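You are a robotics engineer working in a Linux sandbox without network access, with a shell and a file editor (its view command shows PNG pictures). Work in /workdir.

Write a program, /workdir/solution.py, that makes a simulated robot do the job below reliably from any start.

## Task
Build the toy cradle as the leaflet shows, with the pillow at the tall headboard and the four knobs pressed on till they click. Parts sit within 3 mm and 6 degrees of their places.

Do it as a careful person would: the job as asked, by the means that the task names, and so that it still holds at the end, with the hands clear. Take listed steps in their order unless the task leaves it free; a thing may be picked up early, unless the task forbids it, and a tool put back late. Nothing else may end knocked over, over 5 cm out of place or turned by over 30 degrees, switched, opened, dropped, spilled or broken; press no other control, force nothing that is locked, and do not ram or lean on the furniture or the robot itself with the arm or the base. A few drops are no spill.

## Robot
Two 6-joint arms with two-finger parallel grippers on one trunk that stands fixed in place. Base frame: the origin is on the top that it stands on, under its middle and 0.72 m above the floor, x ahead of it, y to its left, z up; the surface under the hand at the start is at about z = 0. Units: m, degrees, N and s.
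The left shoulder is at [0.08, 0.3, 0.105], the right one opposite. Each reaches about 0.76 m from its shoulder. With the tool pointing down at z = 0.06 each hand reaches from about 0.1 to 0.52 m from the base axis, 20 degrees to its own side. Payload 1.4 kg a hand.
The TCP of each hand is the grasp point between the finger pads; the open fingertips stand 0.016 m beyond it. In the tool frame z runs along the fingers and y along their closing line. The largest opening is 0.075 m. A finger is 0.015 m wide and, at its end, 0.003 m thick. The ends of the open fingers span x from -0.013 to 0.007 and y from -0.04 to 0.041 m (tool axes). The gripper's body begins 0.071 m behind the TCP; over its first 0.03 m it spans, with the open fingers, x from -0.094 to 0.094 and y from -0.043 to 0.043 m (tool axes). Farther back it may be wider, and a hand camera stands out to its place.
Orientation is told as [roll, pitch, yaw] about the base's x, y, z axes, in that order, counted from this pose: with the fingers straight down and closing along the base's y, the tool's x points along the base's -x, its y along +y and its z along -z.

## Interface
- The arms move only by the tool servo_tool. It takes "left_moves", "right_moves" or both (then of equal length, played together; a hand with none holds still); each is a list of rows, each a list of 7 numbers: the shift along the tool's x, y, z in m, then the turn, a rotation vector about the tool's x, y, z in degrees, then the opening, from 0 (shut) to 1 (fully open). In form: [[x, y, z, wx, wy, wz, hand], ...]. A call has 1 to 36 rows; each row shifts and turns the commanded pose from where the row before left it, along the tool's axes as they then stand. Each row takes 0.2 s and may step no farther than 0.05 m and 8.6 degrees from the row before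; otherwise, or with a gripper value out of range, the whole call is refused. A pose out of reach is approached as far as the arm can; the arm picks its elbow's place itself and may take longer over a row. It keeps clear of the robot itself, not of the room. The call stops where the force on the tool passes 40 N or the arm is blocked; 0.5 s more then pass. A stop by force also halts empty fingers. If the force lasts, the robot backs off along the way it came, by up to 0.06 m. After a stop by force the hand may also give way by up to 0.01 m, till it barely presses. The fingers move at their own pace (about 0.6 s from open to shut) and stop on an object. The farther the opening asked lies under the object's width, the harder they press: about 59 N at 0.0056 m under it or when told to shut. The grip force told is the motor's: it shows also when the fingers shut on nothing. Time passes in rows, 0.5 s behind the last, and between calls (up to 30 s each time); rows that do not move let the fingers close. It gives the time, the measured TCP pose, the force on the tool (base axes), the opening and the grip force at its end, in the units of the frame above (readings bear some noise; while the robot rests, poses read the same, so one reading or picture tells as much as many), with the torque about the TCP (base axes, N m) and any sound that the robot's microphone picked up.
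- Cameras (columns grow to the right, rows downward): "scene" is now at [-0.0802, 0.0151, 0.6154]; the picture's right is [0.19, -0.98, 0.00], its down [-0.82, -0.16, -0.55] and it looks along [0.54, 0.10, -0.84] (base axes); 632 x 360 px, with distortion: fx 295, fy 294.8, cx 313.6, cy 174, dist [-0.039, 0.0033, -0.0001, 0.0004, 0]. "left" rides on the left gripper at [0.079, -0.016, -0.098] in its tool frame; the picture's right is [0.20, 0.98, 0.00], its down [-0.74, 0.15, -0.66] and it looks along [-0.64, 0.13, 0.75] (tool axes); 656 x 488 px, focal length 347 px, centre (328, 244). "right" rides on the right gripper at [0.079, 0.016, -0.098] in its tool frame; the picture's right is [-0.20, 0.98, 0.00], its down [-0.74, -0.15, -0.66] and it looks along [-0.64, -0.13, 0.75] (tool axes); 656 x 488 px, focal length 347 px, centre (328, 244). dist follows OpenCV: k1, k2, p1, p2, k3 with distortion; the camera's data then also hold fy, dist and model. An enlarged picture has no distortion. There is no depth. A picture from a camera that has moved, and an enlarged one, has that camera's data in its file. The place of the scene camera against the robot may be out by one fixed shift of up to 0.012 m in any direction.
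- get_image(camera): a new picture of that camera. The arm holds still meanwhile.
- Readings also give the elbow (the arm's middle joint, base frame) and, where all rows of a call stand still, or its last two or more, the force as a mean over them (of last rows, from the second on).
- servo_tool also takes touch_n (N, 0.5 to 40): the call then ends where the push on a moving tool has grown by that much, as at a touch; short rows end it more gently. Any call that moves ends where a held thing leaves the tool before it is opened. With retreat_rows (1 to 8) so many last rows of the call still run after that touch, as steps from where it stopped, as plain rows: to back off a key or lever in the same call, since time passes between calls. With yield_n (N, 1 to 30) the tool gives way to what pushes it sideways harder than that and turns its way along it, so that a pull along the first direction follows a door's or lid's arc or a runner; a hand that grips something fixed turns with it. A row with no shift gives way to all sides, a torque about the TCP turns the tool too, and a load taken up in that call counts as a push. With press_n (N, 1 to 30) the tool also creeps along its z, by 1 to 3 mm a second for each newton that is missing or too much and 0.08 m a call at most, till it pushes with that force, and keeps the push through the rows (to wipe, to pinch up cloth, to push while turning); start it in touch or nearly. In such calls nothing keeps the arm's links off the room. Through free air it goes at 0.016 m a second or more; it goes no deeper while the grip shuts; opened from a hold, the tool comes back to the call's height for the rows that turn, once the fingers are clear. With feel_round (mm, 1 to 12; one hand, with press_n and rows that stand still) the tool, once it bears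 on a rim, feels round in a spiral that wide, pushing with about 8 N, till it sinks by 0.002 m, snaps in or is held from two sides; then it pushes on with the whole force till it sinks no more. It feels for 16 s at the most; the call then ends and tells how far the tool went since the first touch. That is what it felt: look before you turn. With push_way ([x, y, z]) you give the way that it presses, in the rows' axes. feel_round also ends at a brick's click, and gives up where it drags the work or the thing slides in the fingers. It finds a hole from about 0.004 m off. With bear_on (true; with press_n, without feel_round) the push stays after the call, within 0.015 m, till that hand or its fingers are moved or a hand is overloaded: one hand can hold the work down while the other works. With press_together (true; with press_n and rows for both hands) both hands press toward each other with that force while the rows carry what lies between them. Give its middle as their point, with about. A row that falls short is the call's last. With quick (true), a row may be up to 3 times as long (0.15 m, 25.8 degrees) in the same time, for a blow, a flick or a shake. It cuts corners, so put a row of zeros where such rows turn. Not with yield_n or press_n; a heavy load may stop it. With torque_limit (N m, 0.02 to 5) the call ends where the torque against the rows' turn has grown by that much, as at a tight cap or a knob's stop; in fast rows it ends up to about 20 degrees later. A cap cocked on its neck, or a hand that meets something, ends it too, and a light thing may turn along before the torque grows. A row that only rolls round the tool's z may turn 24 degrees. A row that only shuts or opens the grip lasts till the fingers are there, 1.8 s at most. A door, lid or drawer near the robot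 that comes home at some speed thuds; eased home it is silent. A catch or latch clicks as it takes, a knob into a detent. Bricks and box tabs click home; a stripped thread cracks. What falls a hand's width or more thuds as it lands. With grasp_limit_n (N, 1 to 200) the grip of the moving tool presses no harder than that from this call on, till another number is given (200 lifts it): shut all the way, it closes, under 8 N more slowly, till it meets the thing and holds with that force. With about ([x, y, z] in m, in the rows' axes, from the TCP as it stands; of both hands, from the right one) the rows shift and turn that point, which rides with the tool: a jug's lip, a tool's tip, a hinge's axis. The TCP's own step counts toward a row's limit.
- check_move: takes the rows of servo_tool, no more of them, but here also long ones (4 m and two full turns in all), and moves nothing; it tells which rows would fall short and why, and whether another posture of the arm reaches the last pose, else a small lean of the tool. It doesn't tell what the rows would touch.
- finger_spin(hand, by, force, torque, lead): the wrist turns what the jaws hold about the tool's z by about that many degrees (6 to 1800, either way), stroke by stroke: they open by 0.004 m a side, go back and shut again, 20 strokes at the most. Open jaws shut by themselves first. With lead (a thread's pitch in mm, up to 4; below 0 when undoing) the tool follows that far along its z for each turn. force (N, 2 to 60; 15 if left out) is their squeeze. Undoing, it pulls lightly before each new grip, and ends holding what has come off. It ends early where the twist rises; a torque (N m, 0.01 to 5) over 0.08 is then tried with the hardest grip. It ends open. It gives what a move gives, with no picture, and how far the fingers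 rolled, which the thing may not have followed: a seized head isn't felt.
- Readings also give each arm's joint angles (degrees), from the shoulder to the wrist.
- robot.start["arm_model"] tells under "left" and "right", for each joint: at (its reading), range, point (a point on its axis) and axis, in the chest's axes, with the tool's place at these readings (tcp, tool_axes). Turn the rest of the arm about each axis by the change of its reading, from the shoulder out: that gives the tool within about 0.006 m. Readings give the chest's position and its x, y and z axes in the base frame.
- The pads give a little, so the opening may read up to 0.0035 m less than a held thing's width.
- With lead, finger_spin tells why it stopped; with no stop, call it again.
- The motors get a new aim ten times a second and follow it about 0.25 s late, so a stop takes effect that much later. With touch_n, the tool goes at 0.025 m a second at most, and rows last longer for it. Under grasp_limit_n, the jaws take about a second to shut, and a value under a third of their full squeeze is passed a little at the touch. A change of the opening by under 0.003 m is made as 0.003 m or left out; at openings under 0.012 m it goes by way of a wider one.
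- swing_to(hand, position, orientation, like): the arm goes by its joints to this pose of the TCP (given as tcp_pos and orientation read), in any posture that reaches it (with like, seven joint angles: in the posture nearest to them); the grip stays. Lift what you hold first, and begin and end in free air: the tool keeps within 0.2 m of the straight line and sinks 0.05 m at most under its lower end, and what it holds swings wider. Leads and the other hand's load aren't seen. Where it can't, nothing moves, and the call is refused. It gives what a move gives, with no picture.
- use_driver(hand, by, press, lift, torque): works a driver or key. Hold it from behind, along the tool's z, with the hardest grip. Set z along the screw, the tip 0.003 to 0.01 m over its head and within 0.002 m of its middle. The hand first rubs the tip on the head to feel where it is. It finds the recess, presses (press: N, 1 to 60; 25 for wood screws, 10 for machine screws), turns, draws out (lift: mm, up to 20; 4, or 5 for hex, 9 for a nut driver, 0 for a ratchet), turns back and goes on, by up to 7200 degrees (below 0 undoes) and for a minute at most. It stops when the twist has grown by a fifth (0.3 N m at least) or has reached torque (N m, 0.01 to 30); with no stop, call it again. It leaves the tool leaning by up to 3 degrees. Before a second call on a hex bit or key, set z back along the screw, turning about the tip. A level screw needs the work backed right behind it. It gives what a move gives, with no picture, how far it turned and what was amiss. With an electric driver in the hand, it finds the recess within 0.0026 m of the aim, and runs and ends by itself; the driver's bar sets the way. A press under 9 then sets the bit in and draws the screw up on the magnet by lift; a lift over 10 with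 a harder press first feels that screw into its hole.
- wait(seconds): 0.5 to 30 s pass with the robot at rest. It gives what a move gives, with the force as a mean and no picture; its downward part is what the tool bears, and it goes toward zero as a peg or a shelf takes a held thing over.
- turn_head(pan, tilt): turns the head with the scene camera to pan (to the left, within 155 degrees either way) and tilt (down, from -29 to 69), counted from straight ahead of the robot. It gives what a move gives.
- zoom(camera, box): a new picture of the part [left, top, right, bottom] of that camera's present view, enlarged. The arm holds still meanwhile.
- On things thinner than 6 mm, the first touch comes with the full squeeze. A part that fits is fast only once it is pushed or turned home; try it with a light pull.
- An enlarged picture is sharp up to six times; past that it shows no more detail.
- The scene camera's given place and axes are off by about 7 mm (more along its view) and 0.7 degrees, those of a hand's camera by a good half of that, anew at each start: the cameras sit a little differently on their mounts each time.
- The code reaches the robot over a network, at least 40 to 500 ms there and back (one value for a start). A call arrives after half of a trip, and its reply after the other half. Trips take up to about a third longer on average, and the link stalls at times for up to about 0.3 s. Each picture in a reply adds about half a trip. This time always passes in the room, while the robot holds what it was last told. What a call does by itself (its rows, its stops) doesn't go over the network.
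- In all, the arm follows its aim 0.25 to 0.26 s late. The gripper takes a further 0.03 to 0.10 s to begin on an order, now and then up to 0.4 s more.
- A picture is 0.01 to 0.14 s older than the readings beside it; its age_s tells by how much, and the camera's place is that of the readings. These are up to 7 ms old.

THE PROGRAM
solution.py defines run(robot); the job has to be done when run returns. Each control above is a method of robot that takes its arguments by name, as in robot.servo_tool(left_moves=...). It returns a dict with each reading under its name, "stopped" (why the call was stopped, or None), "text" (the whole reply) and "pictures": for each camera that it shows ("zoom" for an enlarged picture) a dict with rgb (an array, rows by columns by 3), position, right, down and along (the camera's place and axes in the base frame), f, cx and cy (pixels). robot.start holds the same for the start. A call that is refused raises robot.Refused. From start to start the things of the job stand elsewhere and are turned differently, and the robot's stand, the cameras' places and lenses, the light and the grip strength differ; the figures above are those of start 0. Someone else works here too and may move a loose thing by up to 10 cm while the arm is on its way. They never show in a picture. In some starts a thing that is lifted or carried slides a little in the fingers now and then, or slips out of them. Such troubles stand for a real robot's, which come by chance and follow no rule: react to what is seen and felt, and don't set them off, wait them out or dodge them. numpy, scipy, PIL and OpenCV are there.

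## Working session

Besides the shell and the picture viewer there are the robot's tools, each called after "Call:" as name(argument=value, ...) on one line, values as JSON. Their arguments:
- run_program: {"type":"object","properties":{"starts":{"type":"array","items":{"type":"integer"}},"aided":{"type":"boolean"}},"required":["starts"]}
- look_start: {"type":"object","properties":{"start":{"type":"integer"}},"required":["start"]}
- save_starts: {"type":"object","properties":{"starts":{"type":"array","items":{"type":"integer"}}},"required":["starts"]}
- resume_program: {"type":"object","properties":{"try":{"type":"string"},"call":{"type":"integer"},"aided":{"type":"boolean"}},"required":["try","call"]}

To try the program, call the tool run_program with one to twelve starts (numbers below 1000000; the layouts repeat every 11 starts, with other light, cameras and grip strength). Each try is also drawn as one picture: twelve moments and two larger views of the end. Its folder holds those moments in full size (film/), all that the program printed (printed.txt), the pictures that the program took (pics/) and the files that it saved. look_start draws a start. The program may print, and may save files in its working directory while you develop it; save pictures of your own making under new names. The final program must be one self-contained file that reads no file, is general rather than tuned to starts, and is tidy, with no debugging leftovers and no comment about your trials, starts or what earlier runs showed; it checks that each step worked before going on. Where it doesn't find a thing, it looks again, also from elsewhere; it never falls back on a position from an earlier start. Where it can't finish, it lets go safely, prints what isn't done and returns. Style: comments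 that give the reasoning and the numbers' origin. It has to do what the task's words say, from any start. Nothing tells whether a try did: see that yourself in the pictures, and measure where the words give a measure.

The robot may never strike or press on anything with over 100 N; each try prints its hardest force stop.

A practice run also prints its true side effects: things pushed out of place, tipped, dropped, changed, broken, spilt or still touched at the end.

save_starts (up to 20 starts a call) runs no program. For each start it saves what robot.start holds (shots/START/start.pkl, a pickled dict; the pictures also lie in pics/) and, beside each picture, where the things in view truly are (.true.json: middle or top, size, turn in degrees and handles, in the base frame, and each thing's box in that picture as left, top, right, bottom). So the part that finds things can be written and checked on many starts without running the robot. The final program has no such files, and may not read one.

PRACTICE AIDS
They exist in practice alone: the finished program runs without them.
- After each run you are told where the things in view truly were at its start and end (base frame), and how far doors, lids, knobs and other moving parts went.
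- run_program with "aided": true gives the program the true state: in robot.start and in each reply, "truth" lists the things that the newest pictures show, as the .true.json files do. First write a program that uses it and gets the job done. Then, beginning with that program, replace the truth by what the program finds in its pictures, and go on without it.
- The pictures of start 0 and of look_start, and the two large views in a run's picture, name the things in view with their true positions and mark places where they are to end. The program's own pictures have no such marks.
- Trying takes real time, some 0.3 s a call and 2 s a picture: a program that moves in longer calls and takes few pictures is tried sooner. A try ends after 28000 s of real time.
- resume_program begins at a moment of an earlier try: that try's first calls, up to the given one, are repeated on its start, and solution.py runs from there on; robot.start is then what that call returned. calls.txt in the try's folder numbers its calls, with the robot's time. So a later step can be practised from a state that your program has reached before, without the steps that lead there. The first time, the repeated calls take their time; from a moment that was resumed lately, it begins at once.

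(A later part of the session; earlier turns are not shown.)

View /workdir/tmp/m.png

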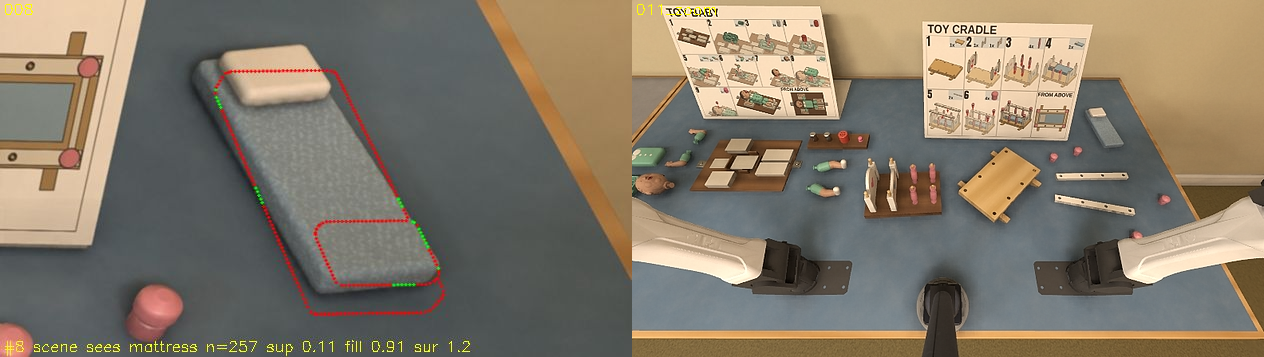

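```bash
cd /workdir; ls; wc -l src/*.py; cat src/a_base.py src/b_shapes.py
```

```text
build.py
dev
lg
mont.py
pics
runs
shots
sm
solution.py
src
start0
tmp
  146 src/a_base.py
  195 src/b_shapes.py
  261 src/c_sight.py
  137 src/d_belief.py
  155 src/e_arm.py
  177 src/f_world.py
  212 src/g_plan.py
  469 src/h_job.py
 1752 total
import math

import cv2
import numpy as np
from scipy.spatial import ConvexHull
from scipy.spatial.transform import Rotation

MM = 0.001
DEG = math.pi / 180


# ---------------------------------------------------------------- poses

def rot(vector):
    return cv2.Rodrigues(np.asarray(vector, float))[0]


def rotvec(matrix):
    return Rotation.from_matrix(matrix).as_rotvec()


def rx(angle):
    return rot([angle * DEG, 0, 0])


def ry(angle):
    return rot([0, angle * DEG, 0])


def rz(angle):
    return rot([0, 0, angle * DEG])


def frame(axes=np.eye(3), origin=(0, 0, 0)):
    pose = np.eye(4)
    pose[:3, :3], pose[:3, 3] = axes, origin
    return pose


def shift(x=0.0, y=0.0, z=0.0):
    return frame(origin=(x, y, z))


def inv(pose):
    return frame(pose[:3, :3].T, -pose[:3, :3].T @ pose[:3, 3])


def apply(pose, points):
    return np.asarray(points) @ pose[:3, :3].T + pose[:3, 3]


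def twist(pose):
    """A small pose as six numbers: its shift and its rotation vector."""
    return np.r_[pose[:3, 3], rotvec(pose[:3, :3])]


def untwist(six):
    return frame(rot(six[3:]), six[:3])


def adjoint(pose):
    """Turns a twist about `pose` into one about the frame that the pose is given in."""
    axes = pose[:3, :3]
    return np.block([[axes, np.cross(pose[:3, 3], axes.T).T], [np.zeros((3, 3)), axes]])


def blend(start, end, part):
    return start @ untwist(part * twist(inv(start) @ end))


def norm(vector):
    return float(np.linalg.norm(vector))


def heading(vector):
    return math.atan2(vector[1], vector[0]) / DEG


def lean(pose):
    """Degrees between a pose's z and the vertical."""
    return math.acos(np.clip(pose[2, 2], -1, 1)) / DEG


def spread(mm, degrees):
    """Standard deviations of a twist, from mm and degrees (one number or three)."""
    return np.r_[np.ones(3) * mm * MM, np.ones(3) * degrees * DEG]


# ---------------------------------------------------------------- the arms

# Lengths, the forearm's built-in bend and the joint ranges are those of robot.start["arm_model"].
SIDE = {"left": 1, "right": -1}
UPPER_ARM, FOREARM, WRIST, BEND, SHOULDER_OUT = 0.264, 0.25224, 0.074, 13.76, 0.02
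WRIST_IN_TOOL = np.array([-0.044, 0, -0.1663])
RANGES = np.array([[-148, 173], [-88, 118], [2, 175], [-88, 88], [2, 178], [-118, 118]])
DOWN = np.diag([-1.0, 1, -1])


def arm_base(hand):
    return np.array([0.06, 0.3 * SIDE[hand], 0.1053])


def forward(hand, joints):
    side = SIDE[hand]
    a, b, c, d, e, f = joints
    slopes = np.array([b, b + c - BEND, b + c + d]) * DEG
    links = np.array([UPPER_ARM, FOREARM, WRIST])
    plane = rz(-side * a)
    wrist = arm_base(hand) + plane @ [SHOULDER_OUT + links @ np.sin(slopes), 0, links @ np.cos(slopes)]
    axes = plane @ ry(b + c + d - 180) @ rx(side * (e - 90)) @ rz(side * f) @ DOWN
    return frame(axes, wrist - axes @ WRIST_IN_TOOL)


def inverse(hand, pose):
    """Elbow-up joint angles for a tool pose; the arm stretched toward it if it is too far."""
    side = SIDE[hand]
    wrist = apply(pose, WRIST_IN_TOOL) - arm_base(hand)
    bearing = heading(wrist)
    m = rz(-bearing) @ pose[:3, :3] @ DOWN
    roll = math.asin(min(1, max(-1, -m[1, 2])))
    pitch, spin = math.atan2(m[0, 2], m[2, 2]), math.atan2(m[1, 0], m[1, 1])
    out = math.hypot(wrist[0], wrist[1]) - SHOULDER_OUT + WRIST * math.sin(pitch)
    up = wrist[2] + WRIST * math.cos(pitch)
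    k = min(1, max(-1, (out * out + up * up - UPPER_ARM ** 2 - FOREARM ** 2) / (2 * UPPER_ARM * FOREARM)))
    b = (math.atan2(out, up) - math.atan2(FOREARM * math.sqrt(1 - k * k), UPPER_ARM + FOREARM * k)) / DEG
    c = math.acos(k) / DEG + BEND
    return np.array([-side * bearing, b, c, pitch / DEG + 180 - b - c, 90 + side * roll / DEG, side * spin / DEG])


def leeway(joints):
    """Degrees to the nearest joint end; an elbow within 20 degrees of straight counts as one."""
    return min((joints - RANGES[:, 0]).min(), (RANGES[:, 1] - joints).min(), joints[2] - BEND - 20)


def tool(origin, yaw=0.0, tilt=0.0):
    """Tool pose with the camera looking toward `yaw` and the fingers tilted that way from straight down."""
    return frame(rz(yaw) @ ry(-tilt) @ DOWN, origin)


def camera_mount(hand):
    """The hand camera (right, down, along) in the tool frame, as the robot tells it."""
    side = SIDE[hand]
    axes = np.array([[0.2035 * side, 0.9792, 0], [-0.739, 0.153 * side, -0.656], [-0.6425, 0.133 * side, 0.7548]])
    return frame(Rotation.from_matrix(axes.T).as_matrix(), [0.0787, -0.0167 * side, -0.097])


# ---------------------------------------------------------------- shapes

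TABLE, WOOD, PINK, WHITE, BROWN, FOAM, BLUISH, DARK, HOLE = range(9)


class Solid:
    """A convex piece of one colour, given by its corners in mm. Vague ones only hide and obstruct."""

    def __init__(self, corners, colour, vague=False):
        hull = ConvexHull(np.asarray(corners, float) * MM)
        self.colour, self.vague = colour, vague
        self.corners = hull.points[hull.vertices]
        self.low, self.high, self.centre = hull.min_bound, hull.max_bound, self.corners.mean(0)
        self.radius = np.linalg.norm(self.corners - self.centre, axis=1).max()
        self.planes = np.unique(hull.equations.round(7), axis=0)
        face = np.repeat(np.arange(len(hull.simplices)), 3)
        other = hull.neighbors.ravel()
        ends = hull.simplices[:, [[1, 2], [2, 0], [0, 1]]].reshape(-1, 2)
        keep = (face < other) & ((hull.equations[face, :3] * hull.equations[other, :3]).sum(1) < 0.99999)
        self.edges = hull.points[ends[keep]]
        self.sides = np.stack([hull.equations[face[keep]], hull.equations[other[keep]]], 1)
        # Points along the edges, about 4 mm apart (more on large pieces), to test for collisions.
        spacing = max(4 * MM, self.radius / 15)
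        points = np.vstack([np.linspace(a, b, 2 + int(2 * norm(b - a) / spacing)) for a, b in self.edges])
        self.skin = points[np.unique(np.floor(points / spacing), axis=0, return_index=True)[1]]

    def outline(self, eye):
        """The edges between a face that the eye sees and one that it doesn't."""
        facing = self.sides @ np.r_[eye, 1] > 0
        return self.edges[facing[:, 0] != facing[:, 1]]

    def entry(self, eye, rays):
        """How far along each unit ray the solid begins (inf on a miss)."""
        found = np.full(len(rays), np.inf)
        to_centre = self.centre - eye
        near = np.flatnonzero(to_centre @ to_centre - (rays @ to_centre) ** 2 < self.radius ** 2)
        if len(near):
            rate = rays[near] @ self.planes[:, :3].T + 1e-12
            cross = -(self.planes @ np.r_[eye, 1]) / rate
            first, last = np.where(rate < 0, cross, -np.inf).max(1), np.where(rate > 0, cross, np.inf).min(1)
            found[near] = np.where((first < last) & (first > 0), first, np.inf)
        return found

    def gap(self, points):
        """A lower bound on each point's distance to the solid (negative inside)."""
        return (points @ self.planes[:, :3].T + self.planes[:, 3]).max(1)


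def block(centre, size, colour, bevel=0.0, vague=False, rounded=False):
    """A box standing on `centre`, with its edges taken off by `bevel`, or rounded to that radius."""
    signs = np.array([[x, y, z] for x in (-1, 1) for y in (-1, 1) for z in (-1, 1)])
    ways = signs[1:] > 0 if rounded else np.eye(3)
    corners = [signs * (np.array(size) / 2 - bevel * (1 - way / norm(way))) for way in ways]
    return Solid(np.vstack(corners) + centre + [0, 0, size[2] / 2], colour, vague)


def turned(profile, colour, x=0.0, y=0.0):
    """A convex turned piece from (radius, height) pairs."""
    angles = np.arange(32) * math.pi / 16
    return Solid([[x + r * math.cos(a), y + r * math.sin(a), z] for r, z in profile for a in angles], colour)


def slab(outline, x, thickness, colour, vague=False):
    """A plate across x, from the (y, z) corners of one half."""
    return Solid([[x + s * thickness / 2, t * y, z] for y, z in outline for s in (-1, 1) for t in (-1, 1)],
                 colour, vague)


def hole(radius, x, y, z):
    return turned([(radius, z), (radius, z + 0.02)], HOLE, x, y)


def pegs(y, top):
    """The 8 mm peg under a post or spindle and the 6.6 mm peg on it; both end in a chamfer."""
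    return [turned([(2.8, -11), (4, -9.8), (4, 0)], WOOD, 0, y),
            turned([(3.3, 66), (3.3, top - 1.1), (2.2, top)], WOOD, 0, y)]


def end_board(outline):
    posts = [block((0, y, 0), (14, 14, 66), WHITE, 0.6) for y in (-45, 45)]
    return posts + pegs(-45, 85) + pegs(45, 85) + [slab(outline, 0, 7, WHITE)]


def finger(side):
    """A finger, a wedge with its pad in the tool's plane y = 0: levels of (z, far x, inner y, outer y)."""
    levels = [(16, -5, 0, 2.7), (-11, -29, 0, 7.55), (-36, -55, 2, 18), (-44, -64, 2, 22), (-68, -96, 2, 24)]
    return [Solid([[x, side * y, z] for z, far, inner, outer in levels[k:k + 2] for x in (5.5, far)
                   for y in (inner, outer)], DARK, vague=k > 0) for k in range(4)]


# All sizes in mm, measured in enlarged pictures. A part's origin is the middle of the face it rests
# on in the finished cradle, and its x runs along the cradle, toward the headboard.
HOLE_X, HOLE_Y = (-84, -28, 28, 84), 45
SHAPES = {
    "floor": [block((0, 0, 20.2), (192, 112, 15.8), WOOD)]
    + [slab([(78, 20), (78, 14), (60, 5), (40, 0)], x, 12, WOOD, vague=True) for x in (-68, 68)]
    + [hole(4.2, x, y, 36) for x in HOLE_X for y in (-HOLE_Y, HOLE_Y)],
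    "holder": [block((0, 0, 0.2), (186, 120, 15.8), BROWN)],
    "headboard": end_board([(38, 7), (38, 54), (31, 68), (24, 77.5), (16, 82.5), (8, 85.3), (0, 86)]),
    "footboard": end_board([(38, 7), (38, 53.5), (20, 55.3), (0, 56)]),
    "spindle": pegs(0, 74) + [turned([(7, 0), (7, 5), (5.3, 9)], PINK), turned([(5.3, 57), (7, 61), (7, 66)], PINK),
                              turned([(5.3, 9), (7.55, 22), (7.55, 44), (5.3, 57)], PINK)],
    "mattress": [block((0, 0, 0), (148, 58, 16), FOAM, 3.5, rounded=True),
                 block((53, 0, 16), (34, 46, 10), WHITE, 3.5, rounded=True)],
    "rail": [block((0, 0, 0.2), (190, 16.1, 9.8), WHITE)] + [hole(3.75, x, 0, 10) for x in HOLE_X],
    "knob": [turned([(8.45, 0), (8.45, 8)], PINK),
             turned([(8.3, 8), (10, 13.4), (10, 18.8), (8.8, 20.8), (4, 24)], PINK)],
    # An A3 sheet leaning back on a prop; the origin is the middle of its lower edge.
    "leaflet": [Solid([[x + t, y, z] for x, z in ((0, 0), (154, 258)) for y in (-210, 210) for t in (0, 1)], WHITE),
                Solid([[x, y, z] for x, z in ((6, 0), (156, 250), (193, 0)) for y in (-205, 205)], WHITE, vague=True)],
    "finger+": finger(1),
    "finger-": finger(-1),
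    # The gripper's body, the wrist, and the camera on its boom.
    "palm": [block(centre, size, DARK, vague=True) for centre, size in (
        ((-44, 0, -101), (104, 110, 35)), ((-44, 0, -210), (70, 70, 110)), ((30, 0, -135), (90, 50, 25)))]
    + [Solid([[x, y, z] for x, z in ((95, -80), (61, -110), (78, -131), (112, -100)) for y in (-40, 40)], DARK, vague=True)],
    "link": [block((0, 0, -30), (85, 85, 320), DARK, 15, vague=True)],
    "foot": [block((0, 0, 0), (110, 110, 130), DARK, 15, vague=True), block((0, 0, 0), (75, 200, 6), DARK, vague=True)],
    "mast": [block((-20, 0, 0), (110, 100, 45), DARK, 10, vague=True), block((-30, 0, 0), (80, 60, 300), DARK, vague=True)],
}


class Body:
    """Some solids at a pose."""

    def __init__(self, solids, pose):
        self.solids, self.pose = solids, pose

    def moved(self, move):
        return Body(self.solids, move @ self.pose)

    def corners(self):
        return apply(self.pose, np.vstack([solid.corners for solid in self.solids]))


def skin(bodies):
    return np.vstack([apply(body.pose, solid.skin) for body in bodies for solid in body.solids if solid.colour != HOLE])


def clearance(points, bodies, enough):
    """The least distance from the points to the bodies, up to `enough`."""
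    for body in bodies:
        corners = body.corners()
        close = points[((points > corners.min(0) - enough) & (points < corners.max(0) + enough)).all(1)]
        own = apply(inv(body.pose), close)
        for solid in body.solids if len(own) else []:
            near = own[((own > solid.low - enough) & (own < solid.high + enough)).all(1)]
            if len(near) and solid.colour != HOLE:
                enough = min(enough, solid.gap(near).min())
        if enough < 0:
            break
    return enough


class Obstacles:
    def __init__(self, bodies):
        self.bodies, self.points = bodies, skin(bodies)

    def gap(self, load, poses, enough):
        """How near some bodies in the tool's frame come to the obstacles over these tool poses.

        Edges are tried against solids both ways round, as a peg can pierce a face between its edges.
        """
        own = skin(load)
        moved = np.vstack([apply(pose, own) for pose in poses])
        enough = clearance(moved, self.bodies, enough)
        near = self.points[((self.points > moved.min(0) - enough) & (self.points < moved.max(0) + enough)).all(1)]
        return enough if enough < 0 else clearance(np.vstack([apply(inv(pose), near) for pose in poses]), load, enough)


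def gripper(pose, width):
    return [Body(SHAPES["finger+"], pose @ shift(y=width / 2)), Body(SHAPES["finger-"], pose @ shift(y=-width / 2)),
            Body(SHAPES["palm"], pose)]


def links(hand, joints):
    """An arm's foot, upper arm and forearm."""
    plane = frame(rz(-SIDE[hand] * joints[0]), arm_base(hand)) @ shift(x=SHOULDER_OUT)
    upper = plane @ frame(ry(joints[1]))
    fore = upper @ frame(ry(joints[2] - BEND), (0, 0, UPPER_ARM))
    return [Body(SHAPES["foot"], shift(*arm_base(hand)[:2])), Body(SHAPES["link"], upper), Body(SHAPES["link"], fore)]


def cast(bodies, eye, rays):
    """Distance to the first solid on each unit ray, and its colour."""
    depth, colour = np.full(len(rays), np.inf), np.full(len(rays), TABLE)
    for body in bodies:
        own_eye, own_rays = apply(inv(body.pose), eye), rays @ body.pose[:3, :3]
        for solid in body.solids:
            entry = solid.entry(own_eye, own_rays)
            nearer = entry < depth
            depth[nearer], colour[nearer] = entry[nearer], solid.colour
    return depth, colour
```

```bash
cd /workdir; cat src/c_sight.py src/d_belief.py
```

```text
# ---------------------------------------------------------------- pictures

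# Hue as (log red/green, log blue/green), which shading hardly changes: each colour's mean, and how
# far it strays across and along the line from grey to it.
HUES = {TABLE: (-0.15, 0.09, 0.05, 0.09), FOAM: (-0.12, 0.05, 0.055, 0.09), WOOD: (0.20, -0.50, 0.055, 0.17),
        PINK: (0.44, -0.01, 0.09, 0.17), WHITE: (0.04, -0.10, 0.05, 0.10), BROWN: (0.33, -0.42, 0.06, 0.13),
        DARK: (0.03, -0.07, 0.06, 0.10), BLUISH: (-0.12, 0.05, 0.055, 0.09)}
# The mattress has nearly the hue of the table's top, but is brighter or less blue, whatever the light.
PALENESS = np.array([1.5, -1.5, 1], np.float32)


def step(value, width):
    return 0.5 + 0.5 * np.tanh(value / width)


def shades(rgb):
    """Hue and log brightness; the 8 keeps the grain of black pixels from counting as colour."""
    lifted = rgb + 8
    return np.stack([np.log(lifted[..., 0] / lifted[..., 1]), np.log(lifted[..., 2] / lifted[..., 1]),
                     np.log(lifted.mean(-1))], -1)


def lookup(image, pixels):
    flat = pixels.reshape(-1, 2)
    padded = np.zeros(((len(flat) // 512 + 1) * 512, 2), np.float32)
    padded[:len(flat)] = flat
    values = cv2.remap(image, padded.reshape(-1, 512, 2), None, cv2.INTER_LINEAR, borderMode=cv2.BORDER_REPLICATE)
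    return values.reshape(len(padded), -1)[:len(flat)].reshape(pixels.shape[:-1] + image.shape[2:])


class Shot:
    """A picture without distortion, and the pose of its camera."""

    def __init__(self, picture, pose):
        self.pose, self.f = pose, picture["f"]
        # Pixel (0, 0) has its middle at (0.5, 0.5) in the camera's data.
        self.middle = np.array([picture["cx"], picture["cy"]]) - 0.5
        self.rgb = cv2.GaussianBlur(picture["rgb"].astype(np.float32), (0, 0), 0.7)
        self.size = np.array(self.rgb.shape[1::-1])
        self.shades = shades(self.rgb)
        # Exposure differs from picture to picture, so brightness counts from that of the blue top.
        blue = self.shades[self.shades[..., 1] - self.shades[..., 0] > 0.15]
        self.top = np.median(blue, axis=0) if len(blue) > 500 else np.r_[HUES[TABLE][:2], np.median(self.shades[..., 2])]
        self.maps = {}

    def project(self, points):
        local = apply(inv(self.pose), points)
        depth = np.maximum(local[..., 2:], 0.005)
        return local[..., :2] / depth * self.f + self.middle, depth[..., 0]

    def rays(self, pixels):
        local = np.c_[(np.atleast_2d(pixels) - self.middle) / self.f, np.ones(len(np.atleast_2d(pixels)))]
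        return local / np.linalg.norm(local, axis=1)[:, None] @ self.pose[:3, :3].T

    def at_height(self, pixels, z):
        rays, eye = self.rays(pixels), self.pose[:3, 3]
        return eye + rays * ((z - eye[2]) / np.minimum(rays[:, 2], -0.01))[:, None]

    def shows(self, pixels, border=0):
        return ((pixels > border) & (pixels < self.size - 1 - border)).all(-1)

    def likeness(self, colour, shade):
        """0 to 1: how well these shades suit a colour."""
        u, v, across, along = HUES[colour]
        way = np.array([u, v]) / math.hypot(u, v)
        du, dv, light = shade[..., 0] - u, shade[..., 1] - v, shade[..., 2] - self.top[2]
        off = ((du * way[0] + dv * way[1]) / along) ** 2 + ((du * way[1] - dv * way[0]) / across) ** 2
        hue = 1 / (1 + (off / 3) ** 2)
        if colour == WHITE:
            return hue * step(light + 0.15, 0.25)
        if colour == DARK:
            return hue * step(-0.15 - light, 0.25)
        if colour == FOAM:
            return hue * step((shade - self.top) @ PALENESS - 0.15, 0.3)
        return hue

    def map(self, colour, blur=0):
        if (colour, blur) not in self.maps:
            self.maps[colour, blur] = (cv2.GaussianBlur(self.map(colour), (0, 0), blur) if blur else
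                                       self.likeness(colour, self.shades).astype(np.float32))
        return self.maps[colour, blur]


class Marks:
    """Points along the visible outlines (`length` pixels) of some bodies, with outward normals and colours."""

    def __init__(self, shot, bodies, others, spacing=4.0, most=500):
        self.shot, eye = shot, shot.pose[:3, 3]
        ends, centres, colours, holes = [], [], [], []
        for body in bodies:
            own_eye = apply(inv(body.pose), eye)
            for solid in body.solids:
                if not solid.vague:
                    edges = apply(body.pose, solid.outline(own_eye))
                    ends.append(edges)
                    centres += [apply(body.pose, solid.centre)] * len(edges)
                    # A hole's rim is an edge of the face around it, with something darker beyond.
                    colours += [body.solids[0].colour if solid.colour == HOLE else solid.colour] * len(edges)
                    holes += [solid.colour == HOLE] * len(edges)
        ends = np.vstack(ends)
        pixels, depth = shot.project(ends)
        along = pixels[:, 1] - pixels[:, 0]
        length = np.linalg.norm(along, axis=1) * (depth.min(1) > 0.02)
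        total = np.cumsum(length)
        spacing = max(spacing, total[-1] / 5000)
        at = np.arange(spacing / 2, total[-1], spacing)
        edge = np.searchsorted(total, at)
        part = ((total[edge] - at) / length[edge])[:, None]
        points = ends[edge, 0] * part + ends[edge, 1] * (1 - part)
        pixels, depth = shot.project(points)
        normals = along[edge][:, ::-1] * [1, -1] / length[edge, None]
        normals *= np.sign(((pixels - shot.project(np.array(centres)[edge])[0]) * normals).sum(1))[:, None]
        colours, holes = np.array(colours)[edge], np.array(holes)[edge]
        keep = np.flatnonzero(shot.shows(pixels, 3))
        in_view, keep = len(keep) * spacing, keep[::1 + len(keep) // (3 * most)]
        # A mark counts if nothing hides it and another colour lies just beyond it.
        n, distance = len(keep), np.linalg.norm(points[keep] - eye, axis=1)
        probes = np.vstack([pixels[keep] + side * normals[keep] for side in (-0.3, 2.0)])
        hit, seen = cast(list(bodies) + list(others), eye, shot.rays(probes))
        own = np.where(holes[keep], HOLE, colours[keep])
        good = (seen[:n] == own) & (hit[:n] > distance - 0.004) & (seen[n:] != own)
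        good &= (hit[n:] > distance - 0.003) | (seen[n:] != DARK)
        # Against anything but the top, foam is told by its hue alone, which also holds in the shade.
        colours[keep[(own == FOAM) & (seen[n:] != TABLE)]] = BLUISH
        self.length, keep = in_view * good.sum() / max(n, 1), keep[good]
        keep = keep[::1 + len(keep) // most]
        self.points, self.colours, self.holes = points[keep], colours[keep], holes[keep]
        self.normals = normals[keep] * np.where(self.holes, -1, 1)[:, None]

    def __len__(self):
        return len(self.points)

    def contrast(self, points, blur):
        """For sets of moved marks: how much more of their colour lies inside than outside."""
        pixels = self.shot.project(points)[0]
        gain = np.zeros(pixels.shape[:-1])
        for colour in set(self.colours):
            mine, image = self.colours == colour, self.shot.map(colour, blur)
            out = self.normals[mine] * blur
            gain[:, mine] = lookup(image, pixels[:, mine] - out) - lookup(image, pixels[:, mine] + out)
        return gain * self.shot.shows(pixels)

    def edges(self, radius):
        """Candidate edges along each normal: their offsets in pixels, and how well each suits its mark."""
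        shot = self.shot
        offsets = np.arange(-radius - 3, radius + 4)
        line = shot.project(self.points)[0][:, None] + offsets[:, None] * self.normals[:, None]
        sideways = self.normals[:, None, ::-1] * [1, -1]
        rgb = sum(lookup(shot.rgb, line + k * sideways) for k in (-1, 0, 1)) / 3
        shade = shades(rgb)
        slope = np.linalg.norm(rgb[:, 2:] - rgb[:, :-2], axis=2)
        before, here, after = slope[:, 1:-3], slope[:, 2:-2], slope[:, 3:-1]
        peak = (here >= before) & (here > after)
        exact = offsets[3:-3] + 0.5 * (after - before) / np.maximum(2 * here - before - after, 1e-6) * peak
        inner, outer = (shade[:, :-6] + shade[:, 1:-5]) / 2, (shade[:, 6:] + shade[:, 5:-1]) / 2
        jump = (((inner - outer) * [1, 1, 0.6]) ** 2).sum(2)
        suits = np.zeros_like(jump)
        for colour in set(self.colours):
            mine = self.colours == colour
            inside, outside = shot.likeness(colour, inner[mine]), shot.likeness(colour, outer[mine])
            suits[mine] = np.sqrt(inside) * (1 - 0.7 * outside * ~self.holes[mine, None])
        suits[self.holes] *= step(inner[self.holes, :, 2] - outer[self.holes, :, 2] - 0.1, 0.08)
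        return exact, peak * suits * jump / (jump + 0.1 ** 2)


class Fit:
    """Moves bodies together till their outlines lie on the edges in a shot.

    The move is a twist about `anchor` with the covariance `prior`. Afterwards `pose` is the moved
    anchor, `support` the share of marks that found an edge, `surprise` the move in standard
    deviations, and `information` and `pull` what the picture alone says about a further twist.
    """

    def __init__(self, shot, bodies, others, anchor, prior):
        self.shot, self.bodies, self.others, self.anchor = shot, bodies, others, anchor
        self.prior = prior + np.diag(spread(0.05, 0.02) ** 2)
        self.twist, self.support, self.surprise = np.zeros(6), 0.0, 0.0
        self.search()
        for radius in (6, 3, 2):
            self.settle(radius)

    @property
    def pose(self):
        return self.anchor @ untwist(self.twist)

    def score(self):
        return self.support - 0.05 * max(0, self.surprise - 4)

    def beats(self, other):
        """Whether this fit explains clearly more of the outline, and not just by hiding what didn't match."""
        return (len(self.marks) >= 35 and self.score() > max(0.65, other.score() + 0.04 + 4 / len(self.marks))
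                and (other.score() < 0.5 or self.support * self.marks.length > 1.05 * other.support * other.marks.length))

    def moved(self):
        return [body.moved(self.pose @ inv(self.anchor)) for body in self.bodies]

    def search(self):
        """A shrinking cloud of random moves finds the right valley on blurred colour maps."""
        random = np.random.default_rng(0)
        marks = Marks(self.shot, self.bodies, self.others, spacing=5, most=160)
        local, stiffness = apply(inv(self.anchor), marks.points), np.linalg.inv(self.prior)
        cloud = self.prior
        for _ in range(10 if len(marks) > 5 else 0):
            twists = self.twist + random.standard_normal((300, 6)) @ np.linalg.cholesky(cloud).T
            turns = Rotation.from_rotvec(twists[:, 3:]).as_matrix()
            points = apply(self.anchor, local @ turns.transpose(0, 2, 1) + twists[:, None, :3])
            scatter = np.percentile((self.shot.project(points[:40])[0] * marks.normals).sum(2).std(0), 75)
            if scatter < 1.2:
                break
            score = marks.contrast(points, 2 ** int(np.clip(math.log2(scatter), 1, 4))).mean(1)
            best = twists[np.argsort(0.002 * (twists @ stiffness * twists).sum(1) - score)[:30]]
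            self.twist, cloud = best.mean(0), 0.25 * cloud + 0.9 * np.cov(best.T)

    def settle(self, radius):
        """Weighted least squares on the edges within `radius` pixels, trusting nearer ones more and more."""
        shot, here = self.shot, self.pose
        self.marks = marks = Marks(shot, self.moved(), self.others)
        if len(marks) < 8:
            self.support = 0.0
            return
        pixels, depth = shot.project(marks.points)
        local = apply(inv(here), marks.points)
        rates = [((shot.project(apply(here @ untwist(1e-5 * axis), local))[0] - pixels) * marks.normals).sum(1) / 1e-5
                 for axis in np.eye(6)]
        # A third of a pixel for the picture and 0.15 mm for the shapes. Blur and glare also move all
        # edges in or out alike, which would pass for distance; that is a seventh unknown.
        noise = np.hypot(0.35, 0.15 * MM * shot.f / depth)
        rates = np.array(rates + [0.6 * noise]).T
        offsets, suits = marks.edges(radius)
        stiffness, change = np.eye(7), np.zeros(7)
        stiffness[:6, :6] = np.linalg.inv(self.prior)
        for width in np.geomspace(radius / 2, 0.5, 7):
            miss = offsets - (rates @ change)[:, None]
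            votes = suits * np.exp(-0.5 * miss ** 2 / (width ** 2 + noise ** 2)[:, None])
            strength = votes.sum(1)
            aim = (votes * offsets).sum(1) / (strength + 1e-9)
            # Neighbouring marks err together, so four count as one.
            weighted = rates.T * strength / (strength + 0.15) / noise ** 2 / 4
            information, pull = weighted @ rates, weighted @ aim
            change = np.linalg.solve(information + stiffness, pull - stiffness @ np.r_[self.twist, 0])
        share = information[:6, 6] / (information[6, 6] + 1)
        self.information = information[:6, :6] - np.outer(share, information[6, :6])
        self.pull = pull[:6] - share * pull[6] - self.information @ change[:6]
        self.twist = twist(untwist(self.twist) @ untwist(change[:6]))
        self.surprise = math.sqrt(self.twist @ stiffness[:6, :6] @ self.twist)
        self.hits = strength > 0.15
        self.support = float(self.hits.mean())

    def fill(self):
        """How much of the area that the bodies should show has their colour."""
        shot, bodies = self.shot, self.moved()
        corners = np.clip(shot.project(np.vstack([body.corners() for body in bodies]))[0], 0, shot.size - 1)
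        pixels = np.random.default_rng(0).uniform(corners.min(0), corners.max(0), (1500, 2))
        eye, rays = shot.pose[:3, 3], shot.rays(pixels)
        depth, colours = cast(bodies, eye, rays)
        seen = (depth < cast(self.others, eye, rays)[0]) & (colours != HOLE)
        colours[colours == FOAM] = BLUISH
        votes = [lookup(shot.map(colour), pixels[seen & (colours == colour)]) for colour in set(colours[seen])]
        return float((np.concatenate(votes) > 0.2).mean()) if votes else 0.0


# ---------------------------------------------------------------- what is known, and how well

class Belief:
    """One Kalman filter over all poses and calibrations. A pose errs by a twist in its own frame."""

    def __init__(self):
        self.value, self.slot, self.covariance = {}, {}, np.zeros((0, 0))

    def set(self, name, value, variance):
        if name not in self.slot:
            self.slot[name] = len(self.covariance) + np.arange(len(variance))
            self.covariance = np.pad(self.covariance, (0, len(variance)))
        self.value[name] = value
        self.loosen(name, variance, keep=0)

    def loosen(self, name, variance, keep=1.0):
        slot = self.slot[name]
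        self.covariance[slot] *= keep
        self.covariance[:, slot] *= keep
        self.covariance[np.ix_(slot, slot)] += variance

    @staticmethod
    def nudged(value, change):
        return value + change if value.ndim == 1 else value @ untwist(change)

    def rates(self, function, names):
        """How the pose that `function` gives twists with each unknown."""
        rates, back = np.zeros((6, len(self.covariance))), inv(function())
        for name in set(names):
            value, slot = self.value[name], self.slot[name]
            for column, axis in zip(slot, np.eye(len(slot))):
                self.value[name] = self.nudged(value, 1e-5 * axis)
                rates[:, column] = twist(back @ function()) / 1e-5
            self.value[name] = value
        return rates

    def doubt(self, function, names):
        rates = self.rates(function, names)
        return rates @ self.covariance @ rates.T

    def observe(self, function, names, fit):
        """Takes in a fit of the pose that `function` gives; repeated, as first errors are large."""
        # However many pixels agree, one picture is not trusted to better than this.
        damping = np.linalg.inv(np.eye(6) + fit.information @ np.diag(spread(0.1, 0.08) ** 2))
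        information, pull = damping @ fit.information, damping @ fit.pull
        seen, start, change = inv(fit.shot.pose) @ fit.pose, dict(self.value), np.zeros(len(self.covariance))
        for _ in range(3 if norm(fit.twist[3:]) > DEG else 1):
            rates = self.rates(function, names)
            reach = self.covariance @ rates.T
            gain = reach @ np.linalg.inv(np.eye(6) + information @ rates @ reach)
            change = gain @ (pull - information @ (twist(inv(seen) @ function()) - rates @ change))
            self.value = {name: self.nudged(value, change[self.slot[name]]) for name, value in start.items()}
        shrunk = self.covariance - gain @ information @ reach.T
        self.covariance = (shrunk + shrunk.T) / 2


class Placed:
    """Something with an uncertain pose, in the room or on its parent."""

    def __init__(self, belief, parent, local, sigma):
        self.belief = belief
        self.put(parent, local, sigma)

    def put(self, parent, local, sigma):
        self.parent = parent
        self.belief.set(self, untwist(twist(local)), np.zeros((6, 6)))
        self.loosen(sigma)

    def loosen(self, sigma):
        """Adds doubt along the parent's axes, turning about the pivot."""
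        local = self.belief.value[self]
        carry = adjoint(inv(local) @ shift(*self.pivot()))
        self.belief.loosen(self, carry @ np.diag(sigma ** 2) @ carry.T)

    def pivot(self):
        return self.local()[:3, 3]

    def local(self):
        return self.belief.value[self]

    def pose(self):
        return self.parent.pose() @ self.local() if self.parent else self.local()

    def names(self):
        return [self] + (self.parent.names() if self.parent else [])


class Thing(Placed):
    """A part, the cradle's floor, the holder or a leaflet. `seat` is the place in the cradle that it has taken."""

    def __init__(self, belief, kind, parent, local, sigma):
        self.kind, self.solids, self.found, self.seat, self.grip = kind, SHAPES[kind], parent is not None, None, None
        super().__init__(belief, parent, local, sigma)

    def known(self):
        return self.found and (not isinstance(self.parent, Thing) or self.parent.found)

    def held(self):
        return isinstance(self.parent, Arm)

    def pivot(self):
        return PINCH if self.held() else super().pivot()

    def body(self):
        return Body(self.solids, self.pose())


class Camera(Placed):
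    def __init__(self, robot, name, belief, parent, local, sigma):
        super().__init__(belief, parent, local, sigma)
        self.robot, self.name, self.lens = robot, name, robot.start["pictures"][name]
        self.size = np.array(self.lens["rgb"].shape[1::-1])

    def whole(self):
        """The scene camera's lens distorts, but not in an enlargement, even of the whole view."""
        if self.parent:
            return Shot(self.robot.get_image(camera=self.name)["pictures"][self.name], self.pose())
        return self.zoom(np.zeros(2), self.size)

    def zoom(self, low, high):
        reply = self.robot.zoom(camera=self.name, box=[float(edge) for edge in (*low, *high)])
        return Shot(reply["pictures"]["zoom"], self.pose())

    def close_up(self, points, margin):
        """A picture of these points and `margin` around them, enlarged at most the six times that stay sharp."""
        local = apply(inv(self.pose()), points)
        flat = local[:, :2] / np.maximum(local[:, 2:], 0.02)
        square = np.minimum((flat ** 2).sum(1, keepdims=True), 2)
        k1, k2 = self.lens.get("dist", (0, 0))[:2]
        pixels = flat * (1 + k1 * square + k2 * square ** 2) * self.lens["f"] + [self.lens["cx"], self.lens["cy"]]
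        pixels = np.clip(pixels, 0, self.size)
        span = np.ptp(pixels, axis=0) + 2 * margin * self.lens["f"] / max(local[:, 2].mean(), 0.05)
        half = self.size / 2 * np.clip((span / self.size).max(), 1 / 6, 1)
        middle = np.clip((pixels.min(0) + pixels.max(0)) / 2, half, self.size - half)
        return self.zoom(middle - half, middle + half)
```

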